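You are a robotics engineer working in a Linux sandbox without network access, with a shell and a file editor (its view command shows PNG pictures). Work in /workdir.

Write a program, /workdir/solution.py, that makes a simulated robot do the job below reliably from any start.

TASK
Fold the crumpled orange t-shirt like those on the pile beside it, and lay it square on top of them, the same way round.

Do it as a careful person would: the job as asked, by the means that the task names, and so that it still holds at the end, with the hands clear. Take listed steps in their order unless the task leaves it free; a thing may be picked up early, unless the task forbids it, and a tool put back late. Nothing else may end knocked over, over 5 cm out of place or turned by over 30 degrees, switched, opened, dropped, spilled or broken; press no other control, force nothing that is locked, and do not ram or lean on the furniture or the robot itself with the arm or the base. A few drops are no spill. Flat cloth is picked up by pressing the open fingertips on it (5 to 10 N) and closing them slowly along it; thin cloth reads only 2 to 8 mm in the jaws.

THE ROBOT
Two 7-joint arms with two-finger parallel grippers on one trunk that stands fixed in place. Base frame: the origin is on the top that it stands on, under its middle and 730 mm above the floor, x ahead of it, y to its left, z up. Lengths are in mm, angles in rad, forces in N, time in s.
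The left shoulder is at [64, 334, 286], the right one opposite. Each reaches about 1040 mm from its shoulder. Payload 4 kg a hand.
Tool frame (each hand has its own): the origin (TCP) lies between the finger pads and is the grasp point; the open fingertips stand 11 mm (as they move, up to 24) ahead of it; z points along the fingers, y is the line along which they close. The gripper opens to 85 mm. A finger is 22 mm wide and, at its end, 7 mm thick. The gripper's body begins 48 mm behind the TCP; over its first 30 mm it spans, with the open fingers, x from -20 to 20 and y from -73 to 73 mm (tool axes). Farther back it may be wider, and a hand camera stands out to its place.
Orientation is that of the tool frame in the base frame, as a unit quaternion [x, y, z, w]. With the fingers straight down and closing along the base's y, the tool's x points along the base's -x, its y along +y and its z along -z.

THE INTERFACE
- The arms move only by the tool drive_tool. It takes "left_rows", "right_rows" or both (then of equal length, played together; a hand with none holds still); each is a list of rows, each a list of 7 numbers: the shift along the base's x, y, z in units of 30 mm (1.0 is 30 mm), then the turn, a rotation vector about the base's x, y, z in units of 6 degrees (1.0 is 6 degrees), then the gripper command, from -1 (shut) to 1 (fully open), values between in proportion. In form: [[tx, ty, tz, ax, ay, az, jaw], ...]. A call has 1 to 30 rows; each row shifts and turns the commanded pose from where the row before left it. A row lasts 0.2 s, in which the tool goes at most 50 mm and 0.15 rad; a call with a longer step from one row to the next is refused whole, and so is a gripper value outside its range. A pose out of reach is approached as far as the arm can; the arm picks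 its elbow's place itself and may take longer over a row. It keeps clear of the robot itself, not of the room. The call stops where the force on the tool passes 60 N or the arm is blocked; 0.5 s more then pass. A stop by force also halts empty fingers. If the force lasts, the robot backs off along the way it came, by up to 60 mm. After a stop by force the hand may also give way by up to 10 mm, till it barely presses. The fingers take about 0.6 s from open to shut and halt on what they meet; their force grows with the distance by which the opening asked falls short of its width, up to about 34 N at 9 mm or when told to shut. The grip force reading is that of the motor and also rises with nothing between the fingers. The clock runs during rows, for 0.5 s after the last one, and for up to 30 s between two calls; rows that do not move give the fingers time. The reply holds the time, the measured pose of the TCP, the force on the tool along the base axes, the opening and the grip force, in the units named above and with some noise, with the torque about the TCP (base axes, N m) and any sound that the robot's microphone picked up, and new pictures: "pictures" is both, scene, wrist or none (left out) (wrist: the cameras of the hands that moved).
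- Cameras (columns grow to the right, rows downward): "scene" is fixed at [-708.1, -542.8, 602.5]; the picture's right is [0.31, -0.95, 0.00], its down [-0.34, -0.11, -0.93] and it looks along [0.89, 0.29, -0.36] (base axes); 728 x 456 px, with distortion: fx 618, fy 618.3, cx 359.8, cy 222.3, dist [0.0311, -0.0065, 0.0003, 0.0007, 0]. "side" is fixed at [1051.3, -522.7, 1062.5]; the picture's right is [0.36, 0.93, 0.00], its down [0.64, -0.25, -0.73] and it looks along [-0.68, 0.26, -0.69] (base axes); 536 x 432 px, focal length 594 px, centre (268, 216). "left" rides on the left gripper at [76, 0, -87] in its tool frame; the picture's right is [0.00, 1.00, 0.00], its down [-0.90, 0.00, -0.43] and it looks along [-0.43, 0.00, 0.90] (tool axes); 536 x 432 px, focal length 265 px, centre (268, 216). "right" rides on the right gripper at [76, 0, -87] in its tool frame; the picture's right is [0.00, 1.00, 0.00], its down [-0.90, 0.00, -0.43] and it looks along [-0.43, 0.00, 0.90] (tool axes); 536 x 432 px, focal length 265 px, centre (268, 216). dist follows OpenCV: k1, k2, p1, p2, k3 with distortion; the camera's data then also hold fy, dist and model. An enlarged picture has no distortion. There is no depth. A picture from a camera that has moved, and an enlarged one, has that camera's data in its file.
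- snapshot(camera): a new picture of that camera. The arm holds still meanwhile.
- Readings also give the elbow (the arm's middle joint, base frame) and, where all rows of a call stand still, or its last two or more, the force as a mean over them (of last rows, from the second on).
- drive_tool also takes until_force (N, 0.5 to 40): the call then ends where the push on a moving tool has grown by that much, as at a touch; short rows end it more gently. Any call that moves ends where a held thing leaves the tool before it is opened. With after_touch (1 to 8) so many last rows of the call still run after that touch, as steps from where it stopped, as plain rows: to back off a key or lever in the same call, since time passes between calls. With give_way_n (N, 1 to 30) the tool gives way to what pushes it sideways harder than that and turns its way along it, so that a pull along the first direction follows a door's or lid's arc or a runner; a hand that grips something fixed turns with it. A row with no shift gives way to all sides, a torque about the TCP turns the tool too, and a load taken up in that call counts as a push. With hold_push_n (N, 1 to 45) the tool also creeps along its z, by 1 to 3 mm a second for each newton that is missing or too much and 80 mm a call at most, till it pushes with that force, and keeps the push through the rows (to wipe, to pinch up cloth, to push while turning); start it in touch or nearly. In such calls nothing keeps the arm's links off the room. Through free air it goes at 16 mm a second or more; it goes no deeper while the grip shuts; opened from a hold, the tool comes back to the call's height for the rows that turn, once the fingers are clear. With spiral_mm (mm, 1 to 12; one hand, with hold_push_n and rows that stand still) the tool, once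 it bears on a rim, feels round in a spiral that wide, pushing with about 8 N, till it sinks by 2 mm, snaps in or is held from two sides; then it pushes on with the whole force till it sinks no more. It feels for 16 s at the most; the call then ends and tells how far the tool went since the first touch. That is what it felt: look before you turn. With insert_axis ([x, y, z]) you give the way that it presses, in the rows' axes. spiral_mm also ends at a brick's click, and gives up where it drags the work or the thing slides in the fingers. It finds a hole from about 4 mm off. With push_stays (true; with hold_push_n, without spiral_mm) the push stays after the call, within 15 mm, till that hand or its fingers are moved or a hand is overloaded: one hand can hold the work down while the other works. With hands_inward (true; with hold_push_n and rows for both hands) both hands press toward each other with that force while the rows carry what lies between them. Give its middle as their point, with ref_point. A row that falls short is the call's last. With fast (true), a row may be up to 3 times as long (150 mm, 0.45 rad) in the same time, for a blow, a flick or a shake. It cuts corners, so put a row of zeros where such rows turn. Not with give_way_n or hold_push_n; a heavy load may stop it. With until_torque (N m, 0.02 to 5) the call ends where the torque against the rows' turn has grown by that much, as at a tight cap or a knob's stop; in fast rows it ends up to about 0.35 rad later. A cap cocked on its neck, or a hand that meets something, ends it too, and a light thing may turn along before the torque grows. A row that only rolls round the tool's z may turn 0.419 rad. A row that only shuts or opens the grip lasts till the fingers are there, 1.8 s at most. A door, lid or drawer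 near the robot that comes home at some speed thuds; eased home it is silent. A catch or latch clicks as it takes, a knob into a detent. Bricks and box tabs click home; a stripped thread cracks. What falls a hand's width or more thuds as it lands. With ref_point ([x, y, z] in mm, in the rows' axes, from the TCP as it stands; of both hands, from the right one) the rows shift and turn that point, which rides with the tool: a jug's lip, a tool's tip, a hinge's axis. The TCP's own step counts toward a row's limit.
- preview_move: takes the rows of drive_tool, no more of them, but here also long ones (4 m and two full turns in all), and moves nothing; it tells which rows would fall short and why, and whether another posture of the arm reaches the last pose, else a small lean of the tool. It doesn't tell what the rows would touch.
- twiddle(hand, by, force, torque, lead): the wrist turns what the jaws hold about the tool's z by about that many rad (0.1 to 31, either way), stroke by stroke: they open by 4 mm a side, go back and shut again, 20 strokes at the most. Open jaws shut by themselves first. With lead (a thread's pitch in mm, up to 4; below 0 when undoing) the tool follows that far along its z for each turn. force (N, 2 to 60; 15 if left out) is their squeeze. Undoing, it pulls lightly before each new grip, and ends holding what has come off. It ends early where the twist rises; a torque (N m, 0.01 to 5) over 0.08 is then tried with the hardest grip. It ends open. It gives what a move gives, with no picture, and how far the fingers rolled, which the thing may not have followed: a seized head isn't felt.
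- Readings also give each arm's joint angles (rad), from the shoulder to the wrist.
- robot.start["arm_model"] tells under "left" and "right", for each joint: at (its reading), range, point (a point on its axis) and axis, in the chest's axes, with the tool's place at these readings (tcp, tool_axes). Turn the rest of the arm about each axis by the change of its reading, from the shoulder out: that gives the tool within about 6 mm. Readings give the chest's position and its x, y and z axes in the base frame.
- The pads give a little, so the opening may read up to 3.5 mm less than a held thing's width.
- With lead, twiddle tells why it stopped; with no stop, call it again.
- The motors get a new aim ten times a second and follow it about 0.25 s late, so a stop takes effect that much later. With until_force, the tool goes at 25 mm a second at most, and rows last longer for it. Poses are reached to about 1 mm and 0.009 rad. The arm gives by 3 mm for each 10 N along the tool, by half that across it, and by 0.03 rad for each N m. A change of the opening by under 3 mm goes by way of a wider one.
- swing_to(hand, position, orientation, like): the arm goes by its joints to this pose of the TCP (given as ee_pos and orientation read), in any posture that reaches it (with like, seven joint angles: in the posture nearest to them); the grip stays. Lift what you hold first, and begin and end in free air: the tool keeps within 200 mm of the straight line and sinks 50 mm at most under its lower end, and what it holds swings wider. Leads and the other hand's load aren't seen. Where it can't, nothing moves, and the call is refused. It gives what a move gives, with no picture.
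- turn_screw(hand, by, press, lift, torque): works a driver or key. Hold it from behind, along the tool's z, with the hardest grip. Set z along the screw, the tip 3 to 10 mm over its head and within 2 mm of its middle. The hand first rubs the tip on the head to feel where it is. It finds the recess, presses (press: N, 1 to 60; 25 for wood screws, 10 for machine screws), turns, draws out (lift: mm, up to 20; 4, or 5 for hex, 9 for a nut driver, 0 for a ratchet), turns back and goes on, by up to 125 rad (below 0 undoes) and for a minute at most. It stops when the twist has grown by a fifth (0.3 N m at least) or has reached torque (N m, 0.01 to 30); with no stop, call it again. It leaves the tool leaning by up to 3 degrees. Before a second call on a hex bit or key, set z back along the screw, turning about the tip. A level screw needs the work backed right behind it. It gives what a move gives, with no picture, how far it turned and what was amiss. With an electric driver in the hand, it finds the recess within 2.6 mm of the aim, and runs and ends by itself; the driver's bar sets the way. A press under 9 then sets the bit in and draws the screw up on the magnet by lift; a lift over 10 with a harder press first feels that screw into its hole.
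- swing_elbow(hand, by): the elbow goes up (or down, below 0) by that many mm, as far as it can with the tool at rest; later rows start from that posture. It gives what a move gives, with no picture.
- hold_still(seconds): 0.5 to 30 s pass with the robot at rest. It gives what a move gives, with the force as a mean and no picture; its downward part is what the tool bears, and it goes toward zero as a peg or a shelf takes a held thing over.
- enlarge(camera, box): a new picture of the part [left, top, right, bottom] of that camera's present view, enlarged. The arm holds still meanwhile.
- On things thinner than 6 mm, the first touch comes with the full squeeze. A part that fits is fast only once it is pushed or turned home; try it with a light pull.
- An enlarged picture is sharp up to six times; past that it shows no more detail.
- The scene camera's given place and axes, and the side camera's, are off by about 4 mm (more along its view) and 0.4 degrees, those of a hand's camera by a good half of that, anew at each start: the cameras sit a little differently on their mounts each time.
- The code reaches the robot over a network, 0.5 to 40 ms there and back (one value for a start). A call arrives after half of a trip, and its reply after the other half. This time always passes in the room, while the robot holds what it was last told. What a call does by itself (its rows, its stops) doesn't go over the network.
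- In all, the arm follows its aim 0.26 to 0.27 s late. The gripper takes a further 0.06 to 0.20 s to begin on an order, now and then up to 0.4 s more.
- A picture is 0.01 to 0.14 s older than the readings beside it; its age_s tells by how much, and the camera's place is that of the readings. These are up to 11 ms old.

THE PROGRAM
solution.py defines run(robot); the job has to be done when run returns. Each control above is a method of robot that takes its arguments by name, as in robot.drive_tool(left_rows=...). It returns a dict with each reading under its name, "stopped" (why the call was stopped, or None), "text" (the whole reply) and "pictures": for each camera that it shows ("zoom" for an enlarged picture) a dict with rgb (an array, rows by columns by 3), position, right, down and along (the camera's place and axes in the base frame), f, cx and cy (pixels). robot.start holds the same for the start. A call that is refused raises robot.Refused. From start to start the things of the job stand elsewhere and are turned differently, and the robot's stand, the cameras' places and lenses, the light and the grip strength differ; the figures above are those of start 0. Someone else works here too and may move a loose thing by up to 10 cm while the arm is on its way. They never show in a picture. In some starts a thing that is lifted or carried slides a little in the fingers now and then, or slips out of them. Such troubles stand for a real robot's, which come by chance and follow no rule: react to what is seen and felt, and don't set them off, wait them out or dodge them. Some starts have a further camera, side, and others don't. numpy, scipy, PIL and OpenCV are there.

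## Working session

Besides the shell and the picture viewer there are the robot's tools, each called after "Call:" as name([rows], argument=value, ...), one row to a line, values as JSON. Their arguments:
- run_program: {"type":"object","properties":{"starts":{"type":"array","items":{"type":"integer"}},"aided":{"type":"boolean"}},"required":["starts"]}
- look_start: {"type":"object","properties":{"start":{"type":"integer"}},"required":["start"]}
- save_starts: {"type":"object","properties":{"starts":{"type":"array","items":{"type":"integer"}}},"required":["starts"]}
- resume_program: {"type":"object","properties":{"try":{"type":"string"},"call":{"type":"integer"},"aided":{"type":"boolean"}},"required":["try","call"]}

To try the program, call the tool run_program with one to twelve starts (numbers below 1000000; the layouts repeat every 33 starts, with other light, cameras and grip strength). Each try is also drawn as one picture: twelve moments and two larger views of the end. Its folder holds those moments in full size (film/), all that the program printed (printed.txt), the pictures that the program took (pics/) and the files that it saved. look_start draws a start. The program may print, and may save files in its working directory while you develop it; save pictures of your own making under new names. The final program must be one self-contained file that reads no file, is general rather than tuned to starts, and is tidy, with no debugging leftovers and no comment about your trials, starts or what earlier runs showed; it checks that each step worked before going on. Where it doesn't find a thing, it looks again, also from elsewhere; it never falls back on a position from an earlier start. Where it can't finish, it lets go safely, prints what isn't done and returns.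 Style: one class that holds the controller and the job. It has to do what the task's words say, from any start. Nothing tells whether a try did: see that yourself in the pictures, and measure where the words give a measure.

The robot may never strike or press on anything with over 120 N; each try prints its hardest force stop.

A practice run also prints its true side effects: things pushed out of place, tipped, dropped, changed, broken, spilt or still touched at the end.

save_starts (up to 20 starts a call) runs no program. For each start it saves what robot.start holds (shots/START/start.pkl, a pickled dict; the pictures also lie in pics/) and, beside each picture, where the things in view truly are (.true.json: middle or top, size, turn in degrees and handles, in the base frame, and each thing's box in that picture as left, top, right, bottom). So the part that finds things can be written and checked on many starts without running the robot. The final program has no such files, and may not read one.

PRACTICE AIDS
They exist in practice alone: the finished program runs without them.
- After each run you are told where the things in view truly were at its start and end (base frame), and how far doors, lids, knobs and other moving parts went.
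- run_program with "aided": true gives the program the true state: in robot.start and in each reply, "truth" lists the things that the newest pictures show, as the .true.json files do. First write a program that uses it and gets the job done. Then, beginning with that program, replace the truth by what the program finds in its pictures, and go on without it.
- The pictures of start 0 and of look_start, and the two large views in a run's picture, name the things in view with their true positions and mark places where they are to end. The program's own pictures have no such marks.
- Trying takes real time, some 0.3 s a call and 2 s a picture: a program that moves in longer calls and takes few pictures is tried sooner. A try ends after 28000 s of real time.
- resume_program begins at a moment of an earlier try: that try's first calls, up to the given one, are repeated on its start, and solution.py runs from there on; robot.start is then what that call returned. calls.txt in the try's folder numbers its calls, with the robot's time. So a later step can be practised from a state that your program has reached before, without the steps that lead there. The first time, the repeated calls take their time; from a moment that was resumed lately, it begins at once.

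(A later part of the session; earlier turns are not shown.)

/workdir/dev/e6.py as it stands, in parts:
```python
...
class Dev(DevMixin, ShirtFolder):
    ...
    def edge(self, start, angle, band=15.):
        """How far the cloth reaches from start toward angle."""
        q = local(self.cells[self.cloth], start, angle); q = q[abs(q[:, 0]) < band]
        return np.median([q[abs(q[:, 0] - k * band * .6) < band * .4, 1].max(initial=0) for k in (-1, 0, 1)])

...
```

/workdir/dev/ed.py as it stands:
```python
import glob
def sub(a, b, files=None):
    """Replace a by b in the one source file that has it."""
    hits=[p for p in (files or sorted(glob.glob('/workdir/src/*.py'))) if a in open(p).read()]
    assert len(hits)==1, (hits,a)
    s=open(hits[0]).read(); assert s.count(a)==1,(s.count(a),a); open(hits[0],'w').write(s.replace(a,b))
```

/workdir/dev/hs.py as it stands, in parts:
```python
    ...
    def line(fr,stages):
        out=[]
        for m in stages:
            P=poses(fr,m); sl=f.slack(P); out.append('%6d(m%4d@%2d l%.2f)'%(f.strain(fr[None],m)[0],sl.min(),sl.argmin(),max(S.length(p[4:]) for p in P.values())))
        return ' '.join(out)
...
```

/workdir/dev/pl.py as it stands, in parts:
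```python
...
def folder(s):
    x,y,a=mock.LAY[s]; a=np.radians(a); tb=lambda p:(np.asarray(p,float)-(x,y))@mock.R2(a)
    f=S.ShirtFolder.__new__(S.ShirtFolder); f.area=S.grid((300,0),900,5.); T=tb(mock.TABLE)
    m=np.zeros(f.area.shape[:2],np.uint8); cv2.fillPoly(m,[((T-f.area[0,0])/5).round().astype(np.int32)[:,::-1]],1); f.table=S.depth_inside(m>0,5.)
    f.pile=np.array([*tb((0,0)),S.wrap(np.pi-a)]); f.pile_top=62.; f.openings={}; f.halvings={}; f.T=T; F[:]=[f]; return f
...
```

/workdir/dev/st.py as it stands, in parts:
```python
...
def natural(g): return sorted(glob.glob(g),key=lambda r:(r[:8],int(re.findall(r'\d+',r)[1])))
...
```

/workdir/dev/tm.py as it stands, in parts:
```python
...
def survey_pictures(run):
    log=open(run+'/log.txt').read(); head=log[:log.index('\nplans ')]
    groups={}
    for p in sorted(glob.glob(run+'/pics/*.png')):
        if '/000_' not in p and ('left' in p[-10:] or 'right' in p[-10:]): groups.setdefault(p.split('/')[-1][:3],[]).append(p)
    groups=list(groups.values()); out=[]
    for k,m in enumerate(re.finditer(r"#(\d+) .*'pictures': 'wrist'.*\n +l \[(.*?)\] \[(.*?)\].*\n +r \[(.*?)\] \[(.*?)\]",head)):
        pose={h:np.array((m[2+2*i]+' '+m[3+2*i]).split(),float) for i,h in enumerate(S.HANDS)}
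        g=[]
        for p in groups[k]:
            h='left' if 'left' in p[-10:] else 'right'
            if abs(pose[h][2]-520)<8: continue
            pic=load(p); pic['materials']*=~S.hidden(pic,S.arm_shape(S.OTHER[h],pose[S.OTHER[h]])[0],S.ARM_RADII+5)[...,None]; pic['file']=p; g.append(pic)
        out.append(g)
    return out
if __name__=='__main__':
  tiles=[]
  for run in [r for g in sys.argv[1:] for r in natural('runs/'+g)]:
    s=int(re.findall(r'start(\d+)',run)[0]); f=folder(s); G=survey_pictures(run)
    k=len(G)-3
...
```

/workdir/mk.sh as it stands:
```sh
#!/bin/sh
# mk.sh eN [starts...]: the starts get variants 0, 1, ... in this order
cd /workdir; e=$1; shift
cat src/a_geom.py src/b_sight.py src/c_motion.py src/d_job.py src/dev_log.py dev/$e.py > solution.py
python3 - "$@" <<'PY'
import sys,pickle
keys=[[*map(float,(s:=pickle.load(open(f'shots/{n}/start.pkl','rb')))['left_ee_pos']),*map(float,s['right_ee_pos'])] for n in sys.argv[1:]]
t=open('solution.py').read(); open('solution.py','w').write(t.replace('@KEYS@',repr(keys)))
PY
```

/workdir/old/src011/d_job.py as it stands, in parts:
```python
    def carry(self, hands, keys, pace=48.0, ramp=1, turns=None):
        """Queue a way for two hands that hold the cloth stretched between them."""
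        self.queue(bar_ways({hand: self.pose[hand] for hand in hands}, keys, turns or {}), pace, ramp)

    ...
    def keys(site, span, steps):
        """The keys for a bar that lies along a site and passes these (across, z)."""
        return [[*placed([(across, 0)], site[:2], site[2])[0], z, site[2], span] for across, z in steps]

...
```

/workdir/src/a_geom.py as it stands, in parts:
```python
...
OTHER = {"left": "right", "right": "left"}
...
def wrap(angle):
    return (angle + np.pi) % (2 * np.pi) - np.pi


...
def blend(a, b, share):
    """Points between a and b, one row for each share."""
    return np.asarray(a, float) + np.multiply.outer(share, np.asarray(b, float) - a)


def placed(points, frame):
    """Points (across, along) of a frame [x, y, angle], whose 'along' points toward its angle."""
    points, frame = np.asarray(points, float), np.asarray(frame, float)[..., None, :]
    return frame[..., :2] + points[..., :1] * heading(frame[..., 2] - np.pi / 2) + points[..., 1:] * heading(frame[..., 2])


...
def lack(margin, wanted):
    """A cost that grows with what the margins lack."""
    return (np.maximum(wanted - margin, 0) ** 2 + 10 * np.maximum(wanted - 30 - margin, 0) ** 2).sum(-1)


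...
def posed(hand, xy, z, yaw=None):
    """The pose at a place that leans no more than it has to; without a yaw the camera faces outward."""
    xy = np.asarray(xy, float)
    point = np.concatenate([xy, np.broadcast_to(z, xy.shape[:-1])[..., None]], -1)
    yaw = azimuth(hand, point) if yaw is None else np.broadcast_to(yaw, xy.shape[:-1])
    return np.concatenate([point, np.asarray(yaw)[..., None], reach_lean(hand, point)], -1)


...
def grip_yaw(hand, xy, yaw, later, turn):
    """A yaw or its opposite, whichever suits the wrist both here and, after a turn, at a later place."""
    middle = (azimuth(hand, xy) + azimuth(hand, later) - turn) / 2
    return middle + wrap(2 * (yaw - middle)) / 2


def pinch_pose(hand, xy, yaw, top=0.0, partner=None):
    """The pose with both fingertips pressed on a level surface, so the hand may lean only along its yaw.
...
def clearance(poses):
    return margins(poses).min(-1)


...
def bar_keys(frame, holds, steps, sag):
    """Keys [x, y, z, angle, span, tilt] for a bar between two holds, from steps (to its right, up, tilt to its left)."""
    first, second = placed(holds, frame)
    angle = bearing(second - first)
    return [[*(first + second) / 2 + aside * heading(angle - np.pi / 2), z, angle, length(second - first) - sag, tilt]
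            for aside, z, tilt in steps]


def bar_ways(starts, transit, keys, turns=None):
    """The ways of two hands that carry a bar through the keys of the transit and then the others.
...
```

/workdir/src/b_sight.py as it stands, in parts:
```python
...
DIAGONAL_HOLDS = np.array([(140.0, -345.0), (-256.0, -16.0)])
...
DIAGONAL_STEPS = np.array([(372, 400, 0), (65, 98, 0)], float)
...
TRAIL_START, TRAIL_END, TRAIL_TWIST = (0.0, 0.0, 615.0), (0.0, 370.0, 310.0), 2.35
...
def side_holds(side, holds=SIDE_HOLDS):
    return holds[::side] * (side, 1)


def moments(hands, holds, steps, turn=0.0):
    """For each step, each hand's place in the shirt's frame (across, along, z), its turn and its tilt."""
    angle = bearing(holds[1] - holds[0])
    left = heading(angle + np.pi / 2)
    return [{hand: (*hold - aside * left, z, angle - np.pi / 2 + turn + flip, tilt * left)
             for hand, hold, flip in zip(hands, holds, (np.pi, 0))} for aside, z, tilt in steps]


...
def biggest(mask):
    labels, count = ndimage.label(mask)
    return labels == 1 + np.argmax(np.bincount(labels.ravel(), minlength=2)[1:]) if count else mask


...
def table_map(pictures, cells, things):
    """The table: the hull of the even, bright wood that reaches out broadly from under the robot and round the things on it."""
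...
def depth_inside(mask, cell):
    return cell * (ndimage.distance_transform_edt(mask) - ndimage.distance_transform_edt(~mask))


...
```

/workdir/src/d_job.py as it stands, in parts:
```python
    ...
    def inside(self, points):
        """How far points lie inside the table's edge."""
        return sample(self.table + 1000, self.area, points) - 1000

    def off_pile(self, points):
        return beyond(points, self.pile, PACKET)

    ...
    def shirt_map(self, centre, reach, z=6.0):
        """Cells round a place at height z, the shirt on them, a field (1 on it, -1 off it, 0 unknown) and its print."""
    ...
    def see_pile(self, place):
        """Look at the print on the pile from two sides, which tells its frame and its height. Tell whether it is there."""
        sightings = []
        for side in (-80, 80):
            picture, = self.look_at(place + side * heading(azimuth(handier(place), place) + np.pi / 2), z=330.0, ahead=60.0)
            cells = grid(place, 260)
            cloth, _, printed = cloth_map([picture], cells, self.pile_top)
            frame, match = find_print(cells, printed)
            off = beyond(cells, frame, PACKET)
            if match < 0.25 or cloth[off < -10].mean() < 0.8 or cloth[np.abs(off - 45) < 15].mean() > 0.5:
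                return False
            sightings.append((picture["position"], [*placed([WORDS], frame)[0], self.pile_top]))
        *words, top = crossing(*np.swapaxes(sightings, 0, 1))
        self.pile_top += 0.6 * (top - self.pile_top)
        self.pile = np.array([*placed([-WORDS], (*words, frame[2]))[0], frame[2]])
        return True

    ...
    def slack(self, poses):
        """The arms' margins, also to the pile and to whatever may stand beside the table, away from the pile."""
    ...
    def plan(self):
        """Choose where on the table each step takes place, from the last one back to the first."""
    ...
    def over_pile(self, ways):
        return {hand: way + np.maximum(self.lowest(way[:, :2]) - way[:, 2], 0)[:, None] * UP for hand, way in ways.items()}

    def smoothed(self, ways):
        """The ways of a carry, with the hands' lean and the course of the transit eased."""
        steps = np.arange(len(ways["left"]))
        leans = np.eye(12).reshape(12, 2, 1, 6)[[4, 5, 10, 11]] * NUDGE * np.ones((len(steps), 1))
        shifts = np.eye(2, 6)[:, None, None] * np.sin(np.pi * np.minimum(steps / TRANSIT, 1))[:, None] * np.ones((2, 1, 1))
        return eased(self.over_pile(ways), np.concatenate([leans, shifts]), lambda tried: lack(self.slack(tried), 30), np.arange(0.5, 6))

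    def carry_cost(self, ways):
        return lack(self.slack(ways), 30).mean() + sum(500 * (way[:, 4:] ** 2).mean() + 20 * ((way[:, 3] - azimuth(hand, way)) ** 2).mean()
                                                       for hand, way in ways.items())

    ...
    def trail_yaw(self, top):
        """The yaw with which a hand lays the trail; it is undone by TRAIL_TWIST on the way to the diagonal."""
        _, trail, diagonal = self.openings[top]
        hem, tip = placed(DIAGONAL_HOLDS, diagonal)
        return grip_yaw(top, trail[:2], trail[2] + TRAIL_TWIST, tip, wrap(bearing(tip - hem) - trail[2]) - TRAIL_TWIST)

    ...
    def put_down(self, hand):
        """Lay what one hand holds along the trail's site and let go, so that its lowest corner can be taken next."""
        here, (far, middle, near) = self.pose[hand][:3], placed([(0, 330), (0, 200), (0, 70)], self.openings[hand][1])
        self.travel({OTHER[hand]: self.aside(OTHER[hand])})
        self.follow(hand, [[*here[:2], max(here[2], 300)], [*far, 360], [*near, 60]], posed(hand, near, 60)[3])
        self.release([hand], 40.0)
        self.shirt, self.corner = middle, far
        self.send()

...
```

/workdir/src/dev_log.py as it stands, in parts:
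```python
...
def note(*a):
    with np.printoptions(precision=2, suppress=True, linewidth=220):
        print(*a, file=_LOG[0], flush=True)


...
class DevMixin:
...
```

View /workdir/dev/o.png

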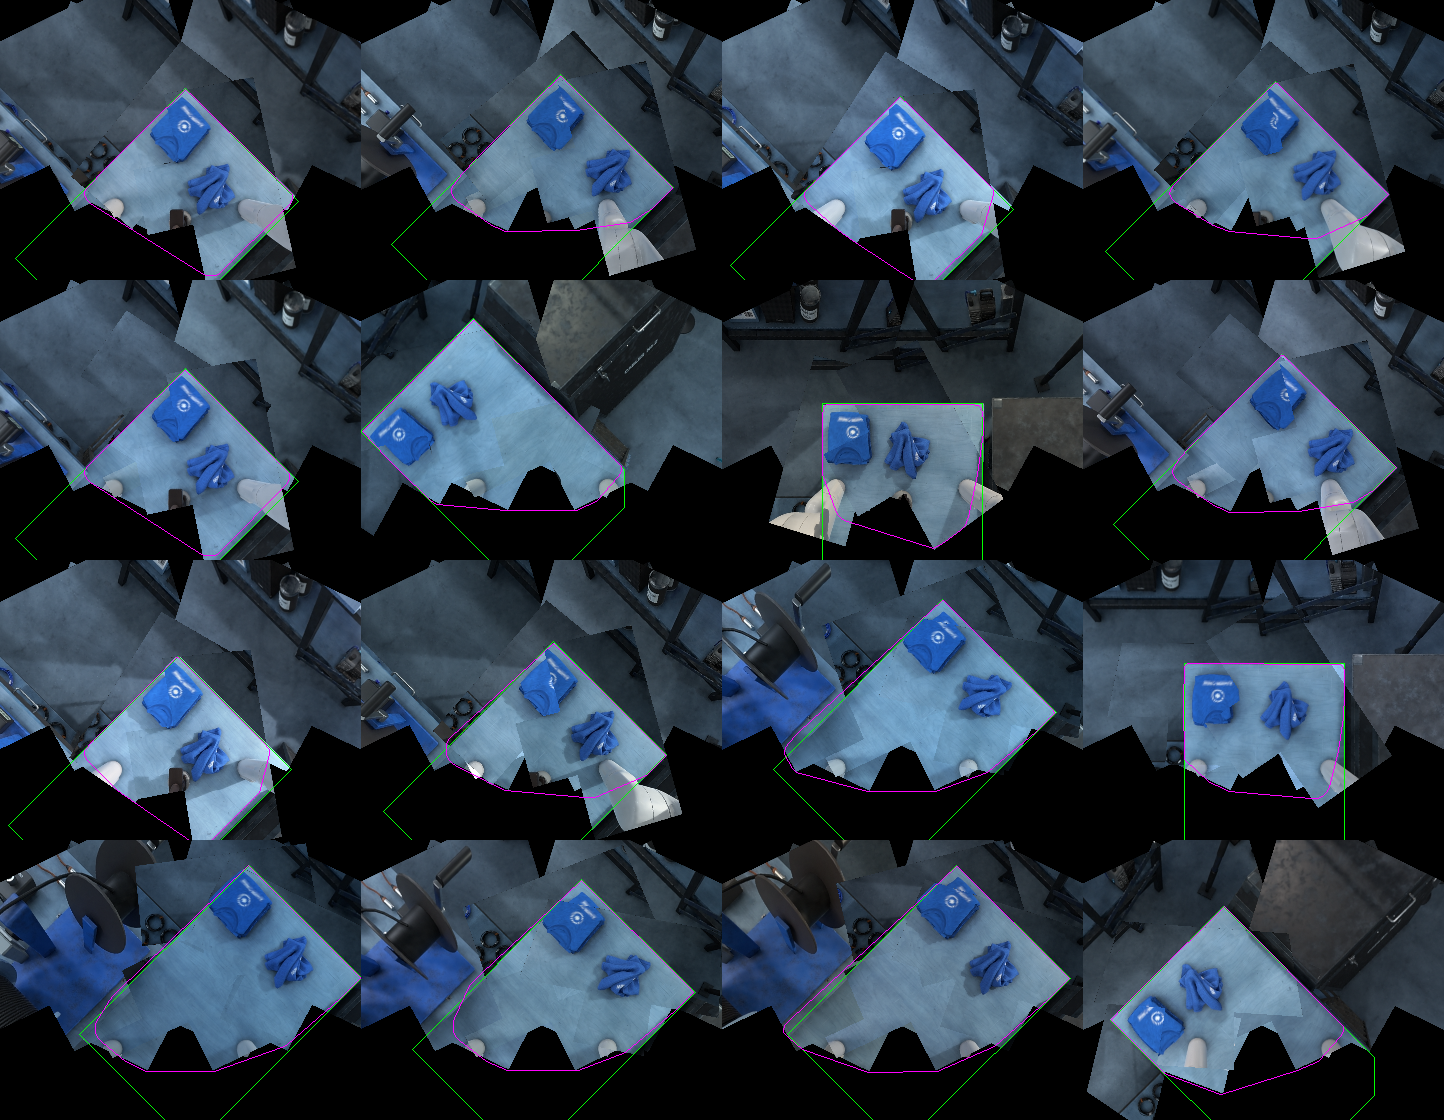

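```bash
cd /workdir; python3 - <<'EOF'
import sys; sys.path.insert(0,'dev')
from ed import sub
sub('def table_map(pictures, cells, things):','def table_map(pictures, cells, things=False, breadth=20.0):')
sub('''    """The table: the hull of the even, bright wood that reaches out broadly from under the robot and round the things on it."""''',
    '''    """The table: the hull of the even, bright wood that reaches out so broadly from under the robot and round the things on it."""''')
sub("broad = biggest(depth_inside(wood | things, 5.0) > 60)","broad = biggest(depth_inside(wood | things, 5.0) > breadth / 2)")
sub("(depth_inside(broad, 5.0) > -90)","(depth_inside(broad, 5.0) > -0.75 * breadth)")
sub("table_map(seen, self.area, self.off_pile(self.area) < 15), 5.0)","table_map(seen, self.area, (self.off_pile(self.area) < 15) | cloth[::2, ::2], 120.0), 5.0)")
# travel: more room before both hands go at once
sub("spare, legs, enough = -np.inf, [], min(0, clearance(self.pose) - 5, clearance(ends) - 5)","spare, legs, enough = -np.inf, [], min(20, clearance(self.pose) - 5, clearance(ends) - 5)")
sub('''            tries.append((0.05 * self.carry_cost(self.over_pile(ways)) + 0.2 * (cost + lack(self.slack(grips), 25)), ways, grips, frame))''',
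'''            crossed = max(grips["right"][1] - grips["left"][1], 0)
            tries.append((0.05 * self.carry_cost(self.over_pile(ways)) + 0.2 * (cost + lack(self.slack(grips), 25) + 2 * crossed), ways, grips, frame))''')
sub("moments((hem, top), DIAGONAL_HOLDS, DIAGONAL_STEPS[::-1])","moments((hem, top), DIAGONAL_HOLDS, blend(*DIAGONAL_STEPS, (1, 0, 0.5)))")
sub('''        Where it lies on the pile already, it is taken farther in, to keep the fingers off the pile's edge.
        """
        inset, self.lays = 20.0 * bool(level), self.lays + 1
''','''        Where it lies on the pile already, it is taken farther in, to keep the fingers off the pile's edge.
        Where it rides up on the pile, it looks narrower than it is.
        """
        inset, self.lays = 20.0 * bool(level), self.lays + 1
        shrink = 0 if level else np.interp(self.off_pile(frame[:2]), (135, 180), (18, 0))
''')
sub("placed(side_holds(side, holds), frame), side_holds(side, holds), goal, 0))","placed(side_holds(side, holds - (shrink, 0)), frame), side_holds(side, holds), goal, 0))")
EOF
./mk.sh e11
cat > dev/pp.py <<'EOF'
"""pp.py RUN...: plan on the replayed table and pile of a run; margins of the nominal diagonal carry."""
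import sys,re,time; sys.path.insert(0,'dev')
from tm import *
def replay(run):
    s=int(re.findall(r'start(\d+)',run)[0]); f=folder(s); G=survey_pictures(run); k=len(G)-3
    while len(G[k-1])!=2: k-=1
    first=k
    while first>0 and len(G[first-1])==2: first-=1
    seen=[p for g in G[first:k] for p in g]+G[-2]+G[-1]; f.pictures=seen; f.true=f.table
    L=open(run+'/log.txt').read(); m=re.findall(r'\npile \[(.*?)\] (\S+)',L)[0]; f.pile=np.array(m[0].split(),float); f.pile_top=float(m[1])
    f.table=S.depth_inside(S.table_map(seen[:-2],f.area),5.)
    cells,cloth,_,_=f.shirt_map((300,0),900,15.); f.shirt=cells[cloth].mean(0)
    f.table=S.depth_inside(S.table_map(seen,f.area,(f.off_pile(f.area)<15)|cloth[::2,::2],120.),5.); f.openings={}; f.halvings={}
    return f
def nominal(f,top,hold=(0,60),outward=np.pi):
    hem=S.OTHER[top]; _,trail,diagonal=f.openings[top]; yaw=f.trail_yaw(top)
    hold=S.placed([hold],trail)[0]; outward=trail[2]+outward; keys=S.bar_keys(diagonal,S.DIAGONAL_HOLDS,S.DIAGONAL_STEPS,34)
    angle,ends=keys[0][3],S.placed(S.DIAGONAL_HOLDS,diagonal); turn=S.wrap(angle-outward-np.pi); hy=S.grip_yaw(hem,hold,outward,ends[0],turn)
    turns={hem:hy+turn-angle,top:yaw-S.TRAIL_TWIST-angle+S.wrap(angle-trail[2])}
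    w=f.smoothed(S.bar_ways({hem:S.pinch_pose(hem,hold,hy)+55*S.UP,top:S.posed(top,S.placed([S.TRAIL_END[:2]],trail)[0],310.,yaw)},keys[:1],keys[1:],turns))
    s=f.slack(w); return s.min(),tuple(map(int,np.unravel_index(s.argmin(),s.shape))),f.carry_cost(w)
if __name__=='__main__':
  for run in [r for g in sys.argv[1:] for r in natural('runs/'+g)]:
    f=replay(run); f.plan(); print(run,'shirt',f.shirt.round(),[(round(c),fr.round(1).tolist()) for c,fr in f.halvings.values()])
    for top,(c,t,d) in f.openings.items(): print('    ',top.ljust(5),round(c),t.round(1),d.round(1),'margin %.0f at %s cost %.0f'%nominal(f,top),'inside',f.inside(S.placed([(0,70),(0,200),(0,330)],t)).round())
EOF
python3 dev/pp.py '018_*' '017_start0' '017_start27' '017_start17'
```

```text
runs/018_start0 shirt [ 159. -152.] [(3387, [298.0, -192.0, 2.2]), (5485, [275.0, 185.0, 0.8])]
     right 7340 [268.  -87.   -1.8] [ 314.  -122.    -2.7] margin 22 at (24, 23) cost 138 inside [202. 132.  61.]
     left  9388 [ 357.  -266.     2.3] [291.   49.    2.5] margin 35 at (24, 19) cost 72 inside [121. 251. 297.]
runs/018_start17 shirt [ 238. -339.] [(1981, [337.0, -258.0, 2.2]), (3143, [326.0, 119.0, 0.9])]
     right 4188 [ 396.  -227.    -2.3] [298.   22.    2.5] margin -198 at (0, 23) cost 14331 inside [142. 140. 138.]
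     left  4858 [ 185.  -141.     1.4] [ 252.  -173.     0.7] margin 11 at (25, 54) cost 89 inside [253. 256. 148.]
runs/018_start24 shirt [ 124. -123.] [(20347, [267.0, -149.0, 2.1]), (28395, [248.0, 201.0, 0.9])]
     right 29223 [193.  -21.   -1.6] [295.  -79.   -2.6] margin 23 at (24, 23) cost 132 inside [234. 141.  48.]
     left  34873 [ 333.  -235.     2.3] [275.   88.    2.5] margin 28 at (24, 19) cost 82 inside [103. 233. 315.]
runs/018_start27 shirt [ 228. -266.] [(1956, [314.0, -223.0, 2.2]), (3988, [299.0, 154.0, 0.8])]
     right 4545 [ 396.  -219.    -2.3] [298.   26.    2.5] margin -195 at (0, 23) cost 13937 inside [102. 100.  98.]
     left  6427 [307.  69.   2.] [294.   -6.    2.4] margin 29 at (11, 35) cost 178 inside [157. 109.  59.]
runs/018_start33 shirt [ 159. -149.] [(3956, [291.0, -189.0, 2.2]), (5888, [275.0, 189.0, 0.8])]
     right 8125 [260.  -83.   -1.8] [ 310.  -118.    -2.7] margin 21 at (24, 23) cost 143 inside [203. 130.  57.]
     left  10247 [ 353.  -262.     2.3] [291.   53.    2.5] margin 34 at (24, 19) cost 74 inside [119. 249. 293.]
runs/018_start34 shirt [487. 441.] [(41636, [376.0, 340.0, -3.1]), (42649, [317.0, 153.0, -1.1])]
     right 43195 [430.  107.   -2.1] [403. 275.  -3.] margin 13 at (0, 23) cost 59 inside [159. 124.  89.]
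     left  43400 [103.   60.    0.4] [423.  184.   -0.5] margin 27 at (34, 23) cost 83 inside [223. 297. 246.]
runs/018_start35 shirt [248. -23.] [(2389, [314.0, -40.0, 2.7]), (4272, [306.0, -32.0, -1.7])]
     right 4063 [396.  -14.   -1.8] [329.  -99.   -2.7] margin 23 at (24, 23) cost 124 inside [108. 142.  72.]
     left  9092 [ 309.  -185.     2.1] [240.    2.    1.2] margin 3 at (24, 23) cost 332 inside [210. 273. 287.]
runs/018_start50 shirt [ 241. -338.] [(1917, [337.0, -254.0, 2.2]), (3130, [322.0, 119.0, 0.8])]
     right 4114 [ 400.  -227.    -2.4] [298.   26.    2.5] margin -194 at (0, 23) cost 13770 inside [146. 148. 148.]
     left  4916 [ 185.  -138.     1.4] [ 248.  -165.     0.7] margin 15 at (0, 5) cost 84 inside [260. 251. 142.]
runs/018_start57 shirt [ 127. -115.] [(19840, [267.0, -145.0, 2.1]), (30236, [275.0, -145.0, 2.3])]
     right 29193 [197.  -17.   -1.6] [294.  -80.   -2.7] margin 20 at (24, 23) cost 150 inside [231. 140.  49.]
     left  36014 [ 224.  -200.     1.8] [275.   95.    2.5] margin 28 at (24, 19) cost 122 inside [192. 305. 268.]
runs/018_start60 shirt [ 220. -261.] [(2194, [310.0, -227.0, 2.2]), (3779, [307.0, 170.0, 0.8])]
     right 4895 [ 388.  -223.    -2.4] [298.   26.    2.5] margin -202 at (0, 23) cost 15008 inside [102. 103. 104.]
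     left  6429 [373.  216.   -2.4] [302.   10.    2.5] margin 13 at (0, 37) cost 82 inside [117. 247. 194.]
runs/018_start62 shirt [ 431. -408.] [(2470, [411.0, -41.0, 2.4]), (3261, [341.0, -13.0, 1.5])]
     right 3450 [ 446.  -157.    -2.2] [ 372.  -107.    -3.2] margin 10 at (24, 23) cost 238 inside [348. 291. 165.]
     left  4053 [ 400.  -103.     2.5] [ 306.  -111.     1.8] margin 28 at (24, 23) cost 93 inside [322. 295. 188.]
runs/018_start70 shirt [ 348. -102.] [(900, [376.0, -68.0, 2.9]), (2259, [361.0, -44.0, -1.8])]
     right 2015 [447. -45.  -2.] [345. -95.  -3.] margin 11 at (24, 23) cost 194 inside [170. 182.  61.]
     left  3417 [ 321.  -134.     2.2] [290.    6.    1.4] margin -1 at (24, 23) cost 276 inside [306. 270. 181.]
runs/017_start0 shirt [ 159. -152.] [(3449, [294.0, -192.0, 2.2]), (5475, [275.0, 185.0, 0.8])]
     right 7483 [264.  -87.   -1.8] [ 310.  -122.    -2.7] margin 22 at (24, 23) cost 141 inside [204. 131.  58.]
     left  9431 [ 357.  -266.     2.3] [291.   45.    2.5] margin 36 at (24, 19) cost 70 inside [121. 251. 300.]
runs/017_start27 shirt [ 228. -266.] [(1978, [314.0, -227.0, 2.2]), (3921, [299.0, 158.0, 0.8])]
     right 4548 [ 396.  -223.    -2.4] [298.   26.    2.5] margin -195 at (0, 23) cost 14036 inside [102. 105. 108.]
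     left  6436 [307.  69.   2.] [294.   -6.    2.4] margin 29 at (11, 35) cost 178 inside [161. 113.  62.]
runs/017_start17 shirt [ 239. -339.] [(1969, [337.0, -258.0, 2.2]), (3133, [326.0, 119.0, 0.9])]
     right 4201 [ 396.  -227.    -2.3] [298.   22.    2.5] margin -198 at (0, 23) cost 14331 inside [145. 140. 138.]
     left  4817 [ 185.  -141.     1.4] [ 252.  -173.     0.7] margin 11 at (25, 54) cost 89 inside [253. 252. 144.]
```

```bash
cd /workdir; grep -v TRUTH runs/018_start57/log.txt | sed -n 19,48p | cut -c1-200; python3 - <<'EOF'
import sys; sys.path.insert(0,'dev')
import cv2,numpy as np
ims=[cv2.imread('runs/018_start57/pics/'+n+'.png') for n in ('010_right','013_right','014_right') ]
import glob
print(sorted(glob.glob('runs/018_start57/pics/01*.png')))
ims=[cv2.imread(f) for f in sorted(glob.glob('runs/018_start57/pics/01*.png')) if 'left' in f or 'right' in f]
cv2.imwrite('dev/o.png',np.vstack([np.hstack(ims[0::2][:3]),np.hstack(ims[1::2][:3])]))
EOF
```

```text
     r [ 331. -461.  500.] [-0.45  0.54 -0.26] err [ 0.9 -0.1 -0.3] 0.1 F[-0.5, 0.3, -0.3] w85.2 g0.1 q[ 0.09 -0.46  0.21  1.73  0.28  1.3  -0.32] E99
     ! right hand out of reach, approached as far as the arm can: row 1
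#7 [20 t=23.8 cpu 0.2] drive_tool n=10 {'pictures': 'wrist', 'fast': True}
     l [ 65. -63. 330.] [-1.55  0.01 -0.4 ] err [-2.1 -1.8  0. ] 0.3 F[0.0, -0.5, -0.2] w84.9 g0.1 q[ 0.5  -0.09 -0.95  1.91 -0.13  0.88  0.15] E29
     r [ 496. -441.  519.] [-0.26  0.29 -0.08] err [ 0.5  0.6 -0.7] 0.6 F[0.0, -0.6, -0.2] w85.2 g0.0 q[ 0.1   0.16  0.46  1.06 -0.09  1.64  0.06] E19
#8 [22 t=27.3 cpu 0.0] swing_to n=0 {}
     l [ 68. -61. 330.] [-1.55  0.01 -0.4 ] err [0.2 0.4 0.1] 0.1 F[-0.4, 0.0, -0.3] w84.9 g0.2 q[ 1.47 -0.07 -0.07  1.94 -0.01  0.87  0.02] E3
     r [ 496. -441.  520.] [-0.26  0.29 -0.08] err [ 0.3  0.5 -0.5] 0.6 F[-0.1, -0.5, 0.3] w85.2 g0.0 q[ 0.1   0.16  0.46  1.06 -0.09  1.64  0.06] E19
  > find_print (array([  98.62, -131.38,    0.  ]), 0.0)
#9 [25 t=29.6 cpu 0.0] drive_tool n=5 {'pictures': 'wrist', 'fast': True}
     l [368.  69. 329.] [-0.7   0.32 -0.26] err [-0.3 -0.7 -0.6] 0.2 F[-0.3, 0.4, 0.0] w84.9 g0.0 q[ 1.   -0.06  0.28  1.93  0.03  0.86 -0.03] E13
     r [ 496. -441.  519.] [-0.26  0.29 -0.08] err [ 0.4  0.5 -0.6] 0.6 F[-0.2, 0.4, 0.8] w85.2 g0.0 q[ 0.1   0.16  0.46  1.06 -0.09  1.64  0.06] E19
  > find_print (array([389.09,  32.99,   2.36]), np.float32(0.5099424))
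#10 [29 t=32.6 cpu 0.0] drive_tool n=8 {'pictures': 'wrist', 'fast': True}
     l [497. 440. 520.] [0.25 0.29 0.08] err [ 0.6 -1.   0.5] 0.3 F[-0.2, -0.6, 0.3] w84.9 g0.0 q[ 0.37  0.18  0.84  1.06 -0.19  1.66  0.15] E39
     r [268.  32. 328.] [1.05 0.21 0.36] err [ 1.3 -1.2 -2.3] 0.2 F[0.4, 0.9, -0.7] w85.2 g0.1 q[ 0.81 -0.   -0.23  1.88 -0.01  0.85  0.01] E5
#11 [31 t=36.2 cpu 0.0] swing_to n=0 {}
     l [496. 441. 520.] [0.25 0.29 0.08] err [-0.3 -0.  -0.1] 0.3 F[-0.2, -0.2, 0.3] w84.9 g0.0 q[-0.19  0.15  0.09  1.05 -0.02  1.64  0.01] E1
     r [268.  33. 328.] [1.05 0.21 0.36] err [ 1.1 -1.  -2.3] 0.2 F[0.4, 0.4, -1.1] w85.2 g0.1 q[ 0.81 -0.   -0.23  1.88 -0.01  0.85  0.01] E5
  > find_print (array([399.21,  13.66,   0.  ]), 0.0)
TROUBLE the pile is not to be seen
SHOT trouble 11
#12 snapshot {'camera': 'scene'}
#13 snapshot {'camera': 'side'}
#14 [34 t=37.3 cpu 0.0] hold_still n=0 {}
     l [496. 441. 520.] [0.25 0.29 0.08] err [-0.1 -0.1  0.1] 0.1 F[1.0, 1.0, 0.5] w84.9 g0.1 q[-0.19  0.15  0.09  1.04 -0.02  1.64  0.01] E1
     r [268.  33. 328.] [1.05 0.21 0.36] err [ 1.1 -1.  -2.3] 0.2 F[0.1, -0.3, 0.1] w85.2 g0.1 q[ 0.81 -0.   -0.23  1.88 -0.01  0.85  0.01] E5
#15 [36 t=40.6 cpu 0.0] drive_tool n=7 {}
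     l [496. 442. 519.] [0.25 0.29 0.07] err [ 0.3  0.5 -0.8] 0.4 F[-0.5, -0.2, -0.2] w39.6 g0.0 q[-0.26  0.16  0.    1.04 -0.01  1.64  0.01] E9
     r [267.  34. 328.] [1.05 0.2  0.36] err [-1.3  0.8 -0.1] 0.1 F[0.1, 0.5, -0.2] w85.2 g0.0 q[ 0.81 -0.   -0.23  1.88 -0.    0.85  0.01] E5
['runs/018_start57/pics/010_left.png', 'runs/018_start57/pics/010_right.png', 'runs/018_start57/pics/013_left.png', 'runs/018_start57/pics/013_right.png', 'runs/018_start57/pics/014_left.png', 'runs/018_start57/pics/014_right.png', 'runs/018_start57/pics/017_scene.png', 'runs/018_start57/pics/018_side.png']
```

View /workdir/dev/o.png

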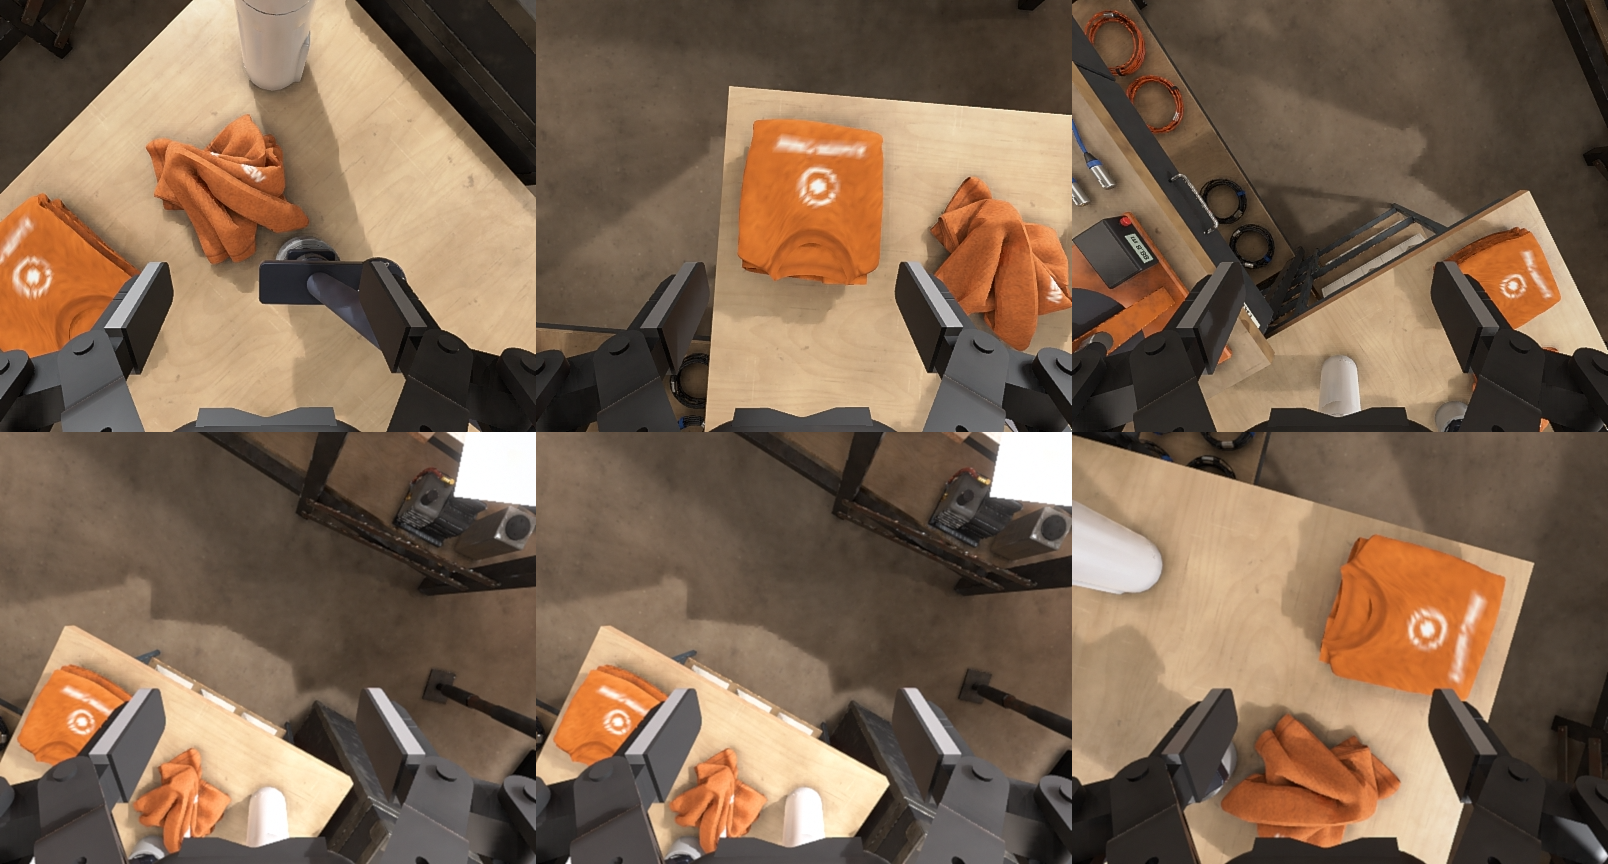

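```bash
cd /workdir; python3 - <<'EOF'
import sys; sys.path.insert(0,'dev')
from ed import sub
sub("+ np.pi / 2), z=330.0, ahead=60.0)","+ np.pi / 2), z=330.0, ahead=105.0)")
sub('''        here, (far, middle, near) = self.pose[hand][:3], placed([(0, 330), (0, 200), (0, 70)], self.openings[hand][1])
''','''        line = placed(blend((0, 70), (0, 330), np.linspace(0, 1, 14)), self.openings[hand][1])
        here, near, far = self.pose[hand][:3], line[0], line[np.flatnonzero(self.inside(line) > 100).max(initial=0)]
''')
sub("self.shirt, self.corner = middle, far","self.shirt, self.corner = (near + far) / 2, far")
EOF
./mk.sh e11; cat dev/ri.py; python3 dev/ri.py 24 2 2>&1 | tail -20
```

```text
"""Mock runs in which the cloth is put into its ideal state after each drape; draws the plans."""
import sys,os,time,importlib.util
sys.path.insert(0,'/workdir/dev')
import mock, numpy as np, cv2
from render import render
spec=importlib.util.spec_from_file_location('S','/workdir/solution.py'); S=importlib.util.module_from_spec(spec); spec.loader.exec_module(S)
log=[]
def put(self,r,frame,kind,side=1):
    c=r.c; p=c.uv+(0,98); z=np.full(len(p),3.); air=np.zeros(len(p))
    if kind>=1:
        low=p[:,1]<-130; p[low,1]=-260-p[low,1]; p[:,0]=np.clip(p[:,0],-215,215); air[~low]=2
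    if kind==2:
        out=np.abs(p[:,0])>107; p[out,0]=np.sign(p[out,0])*214-p[out,0]; air[out]=-2; z+=66
    if kind==0:
        h=S.DIAGONAL_HOLDS; n=S.heading(S.bearing(h[1]-h[0])+np.pi/2); d=(p-h[0])@n; p[d>0]-=2*d[d>0,None]*n; air[d<=0]=2*side; p[:,0]*=side
    c.x=np.column_stack([S.placed(p,frame),z]); c.x[:,2]=np.maximum(z,r.ground(c.x)+1); c.v*=0; c.air=air; c.calm=999; c.pins={}
base=S.ShirtFolder.drape
def drape(self,ways,*pace):
    s=self.slack(ways); loc=sys._getframe(1).f_locals; f=sys._getframe(1)
    while f.f_code.co_name not in ('spread','refold'): f=f.f_back
    frame=f.f_locals['diagonal'] if f.f_code.co_name=='spread' else f.f_locals['frame']; kind=0 if f.f_code.co_name=='spread' else 1 if self.stage=='halve' else 2
    log.append((kind,(frame,f.f_locals.get('side',1)),ways,round(s.min()),tuple(map(int,np.unravel_index(s.argmin(),s.shape))),float(round(max(S.length(w[:,4:]).max() for w in ways.values()),2)),round(min(S.length(w[:,:2]-S.SHOULDER[h][:2]).min() for h,w in ways.items()))))
    base(self,ways,*pace); put(self,self.robot,frame,kind,f.f_locals.get('side',1))
S.ShirtFolder.drape=drape
tiles=[]
for s in map(int,sys.argv[1:]):
    d=f'/tmp/mock/{s}'; os.makedirs(d,exist_ok=True); os.chdir(d); t=time.time(); log.clear()
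    r=mock.Robot(s,S,render); S.run(r); w={}
    for e in r.worst:
        k=(e[0],e[2]); w[k]=min(w.get(k,0),e[3]) if e[1]!='table' else 'table'
    print(f'start {s}: t={r.t:.0f} awake={r.awake_t:.0f} calls={r.ncall} wall={time.time()-t:.0f}',w,[l[3:] for l in log],flush=True)
    px=lambda q:(np.stack([750-q[...,1],950-q[...,0]],-1)/3.6).astype(np.int32)
    im=np.full((360,400,3),60,np.uint8); cv2.fillPoly(im,[px(r.table)],(120,165,200))
    cv2.fillPoly(im,[px(r.pile+np.array([(122,107),(122,-107),(-122,-107),(-122,107)])@mock.R2(r.pile_yaw).T)],(30,60,150))
    for c in ((60,330),(60,-330),(0,0)): cv2.circle(im,tuple(map(int,px(np.array(c,float)))),13,(230,230,230),-1)
    for kind,(frame,side),ways,*_ in log[:3]:
        col=[(255,0,0),(0,130,0),(0,0,255)][kind]
        poly=[np.vstack([(167,-367),(172,-92),(216,-103),(270,-9),S.SHOULDERS,(-270,-9)]),S.HALVED,S.PACKET*np.array([(1,1),(1,-1),(-1,-1),(-1,1)])][kind]
        cv2.polylines(im,[px(S.placed(poly*(side,1),frame))],True,col,2)
        for h,way in ways.items():
            cv2.polylines(im,[px(way)],False,col,1); cv2.putText(im,h[0].upper(),tuple(map(int,px(way[-1]))),0,.45,(255,255,255),1); cv2.circle(im,tuple(map(int,px(way[0]))),3,col,-1)
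    cv2.putText(im,str(s),(4,18),0,.6,(0,255,0),2); tiles.append(im)
while len(tiles)%4: tiles.append(0*tiles[0])
cv2.imwrite('/workdir/dev/o.png',np.vstack([np.hstack(tiles[i:i+4]) for i in range(0,len(tiles),4)]))
['pick_up', 'spread', 'halve', 'lay_on_pile']
start 24: t=94 awake=66 calls=35 wall=12 {} [(23, (24, 23), 0.55, 80), (27, (45, 70), 0.49, 141), (30, (64, 19), 0.6, 212)]
['pick_up', 'spread', 'halve', 'lay_on_pile']
start 2: t=96 awake=66 calls=35 wall=11 {(1, 23): -16, (2, 23): -15} [(25, (24, 23), 0.41, 121), (38, (44, 70), 0.1, 197), (26, (12, 43), 0.67, 243)]
```

```bash
cd /workdir; cat > dev/e14.py <<'EOF'


class Dev(DevMixin, ShirtFolder):
    def go(self):
        try: self.run()
        except KeyboardInterrupt: pass
        except Exception as e: note(_tb.format_exc()); print('ENDED', repr(e)[:150])
        print(getattr(self, 'stages', None))

    def advance(self):
        if _time.time() - self._t0 > 2400 and self.stage != 'lay_on_pile': raise KeyboardInterrupt
        return super().advance()

    def lay_on_pile(self, *a):
        if _time.time() - self._t0 > 2700: raise KeyboardInterrupt
        DevMixin.lay_on_pile(self, *a)

    def pick_up(self, *a):
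        if _time.time() - self._t0 > 2400: raise KeyboardInterrupt
        DevMixin.pick_up(self, *a)


def run(robot):
    Dev(robot).go()
EOF
./mk.sh e14; cp -r src old/src019; python3 dev/ri.py 19 2>&1 | tail -3
```

```text
['pick_up', 'spread', 'halve', 'lay_on_pile']
start 19: t=93 awake=67 calls=35 wall=12 {} [(14, (24, 23), 0.52, 134), (41, (43, 0), 0.21, 230), (29, (64, 0), 0.88, 427)]
```

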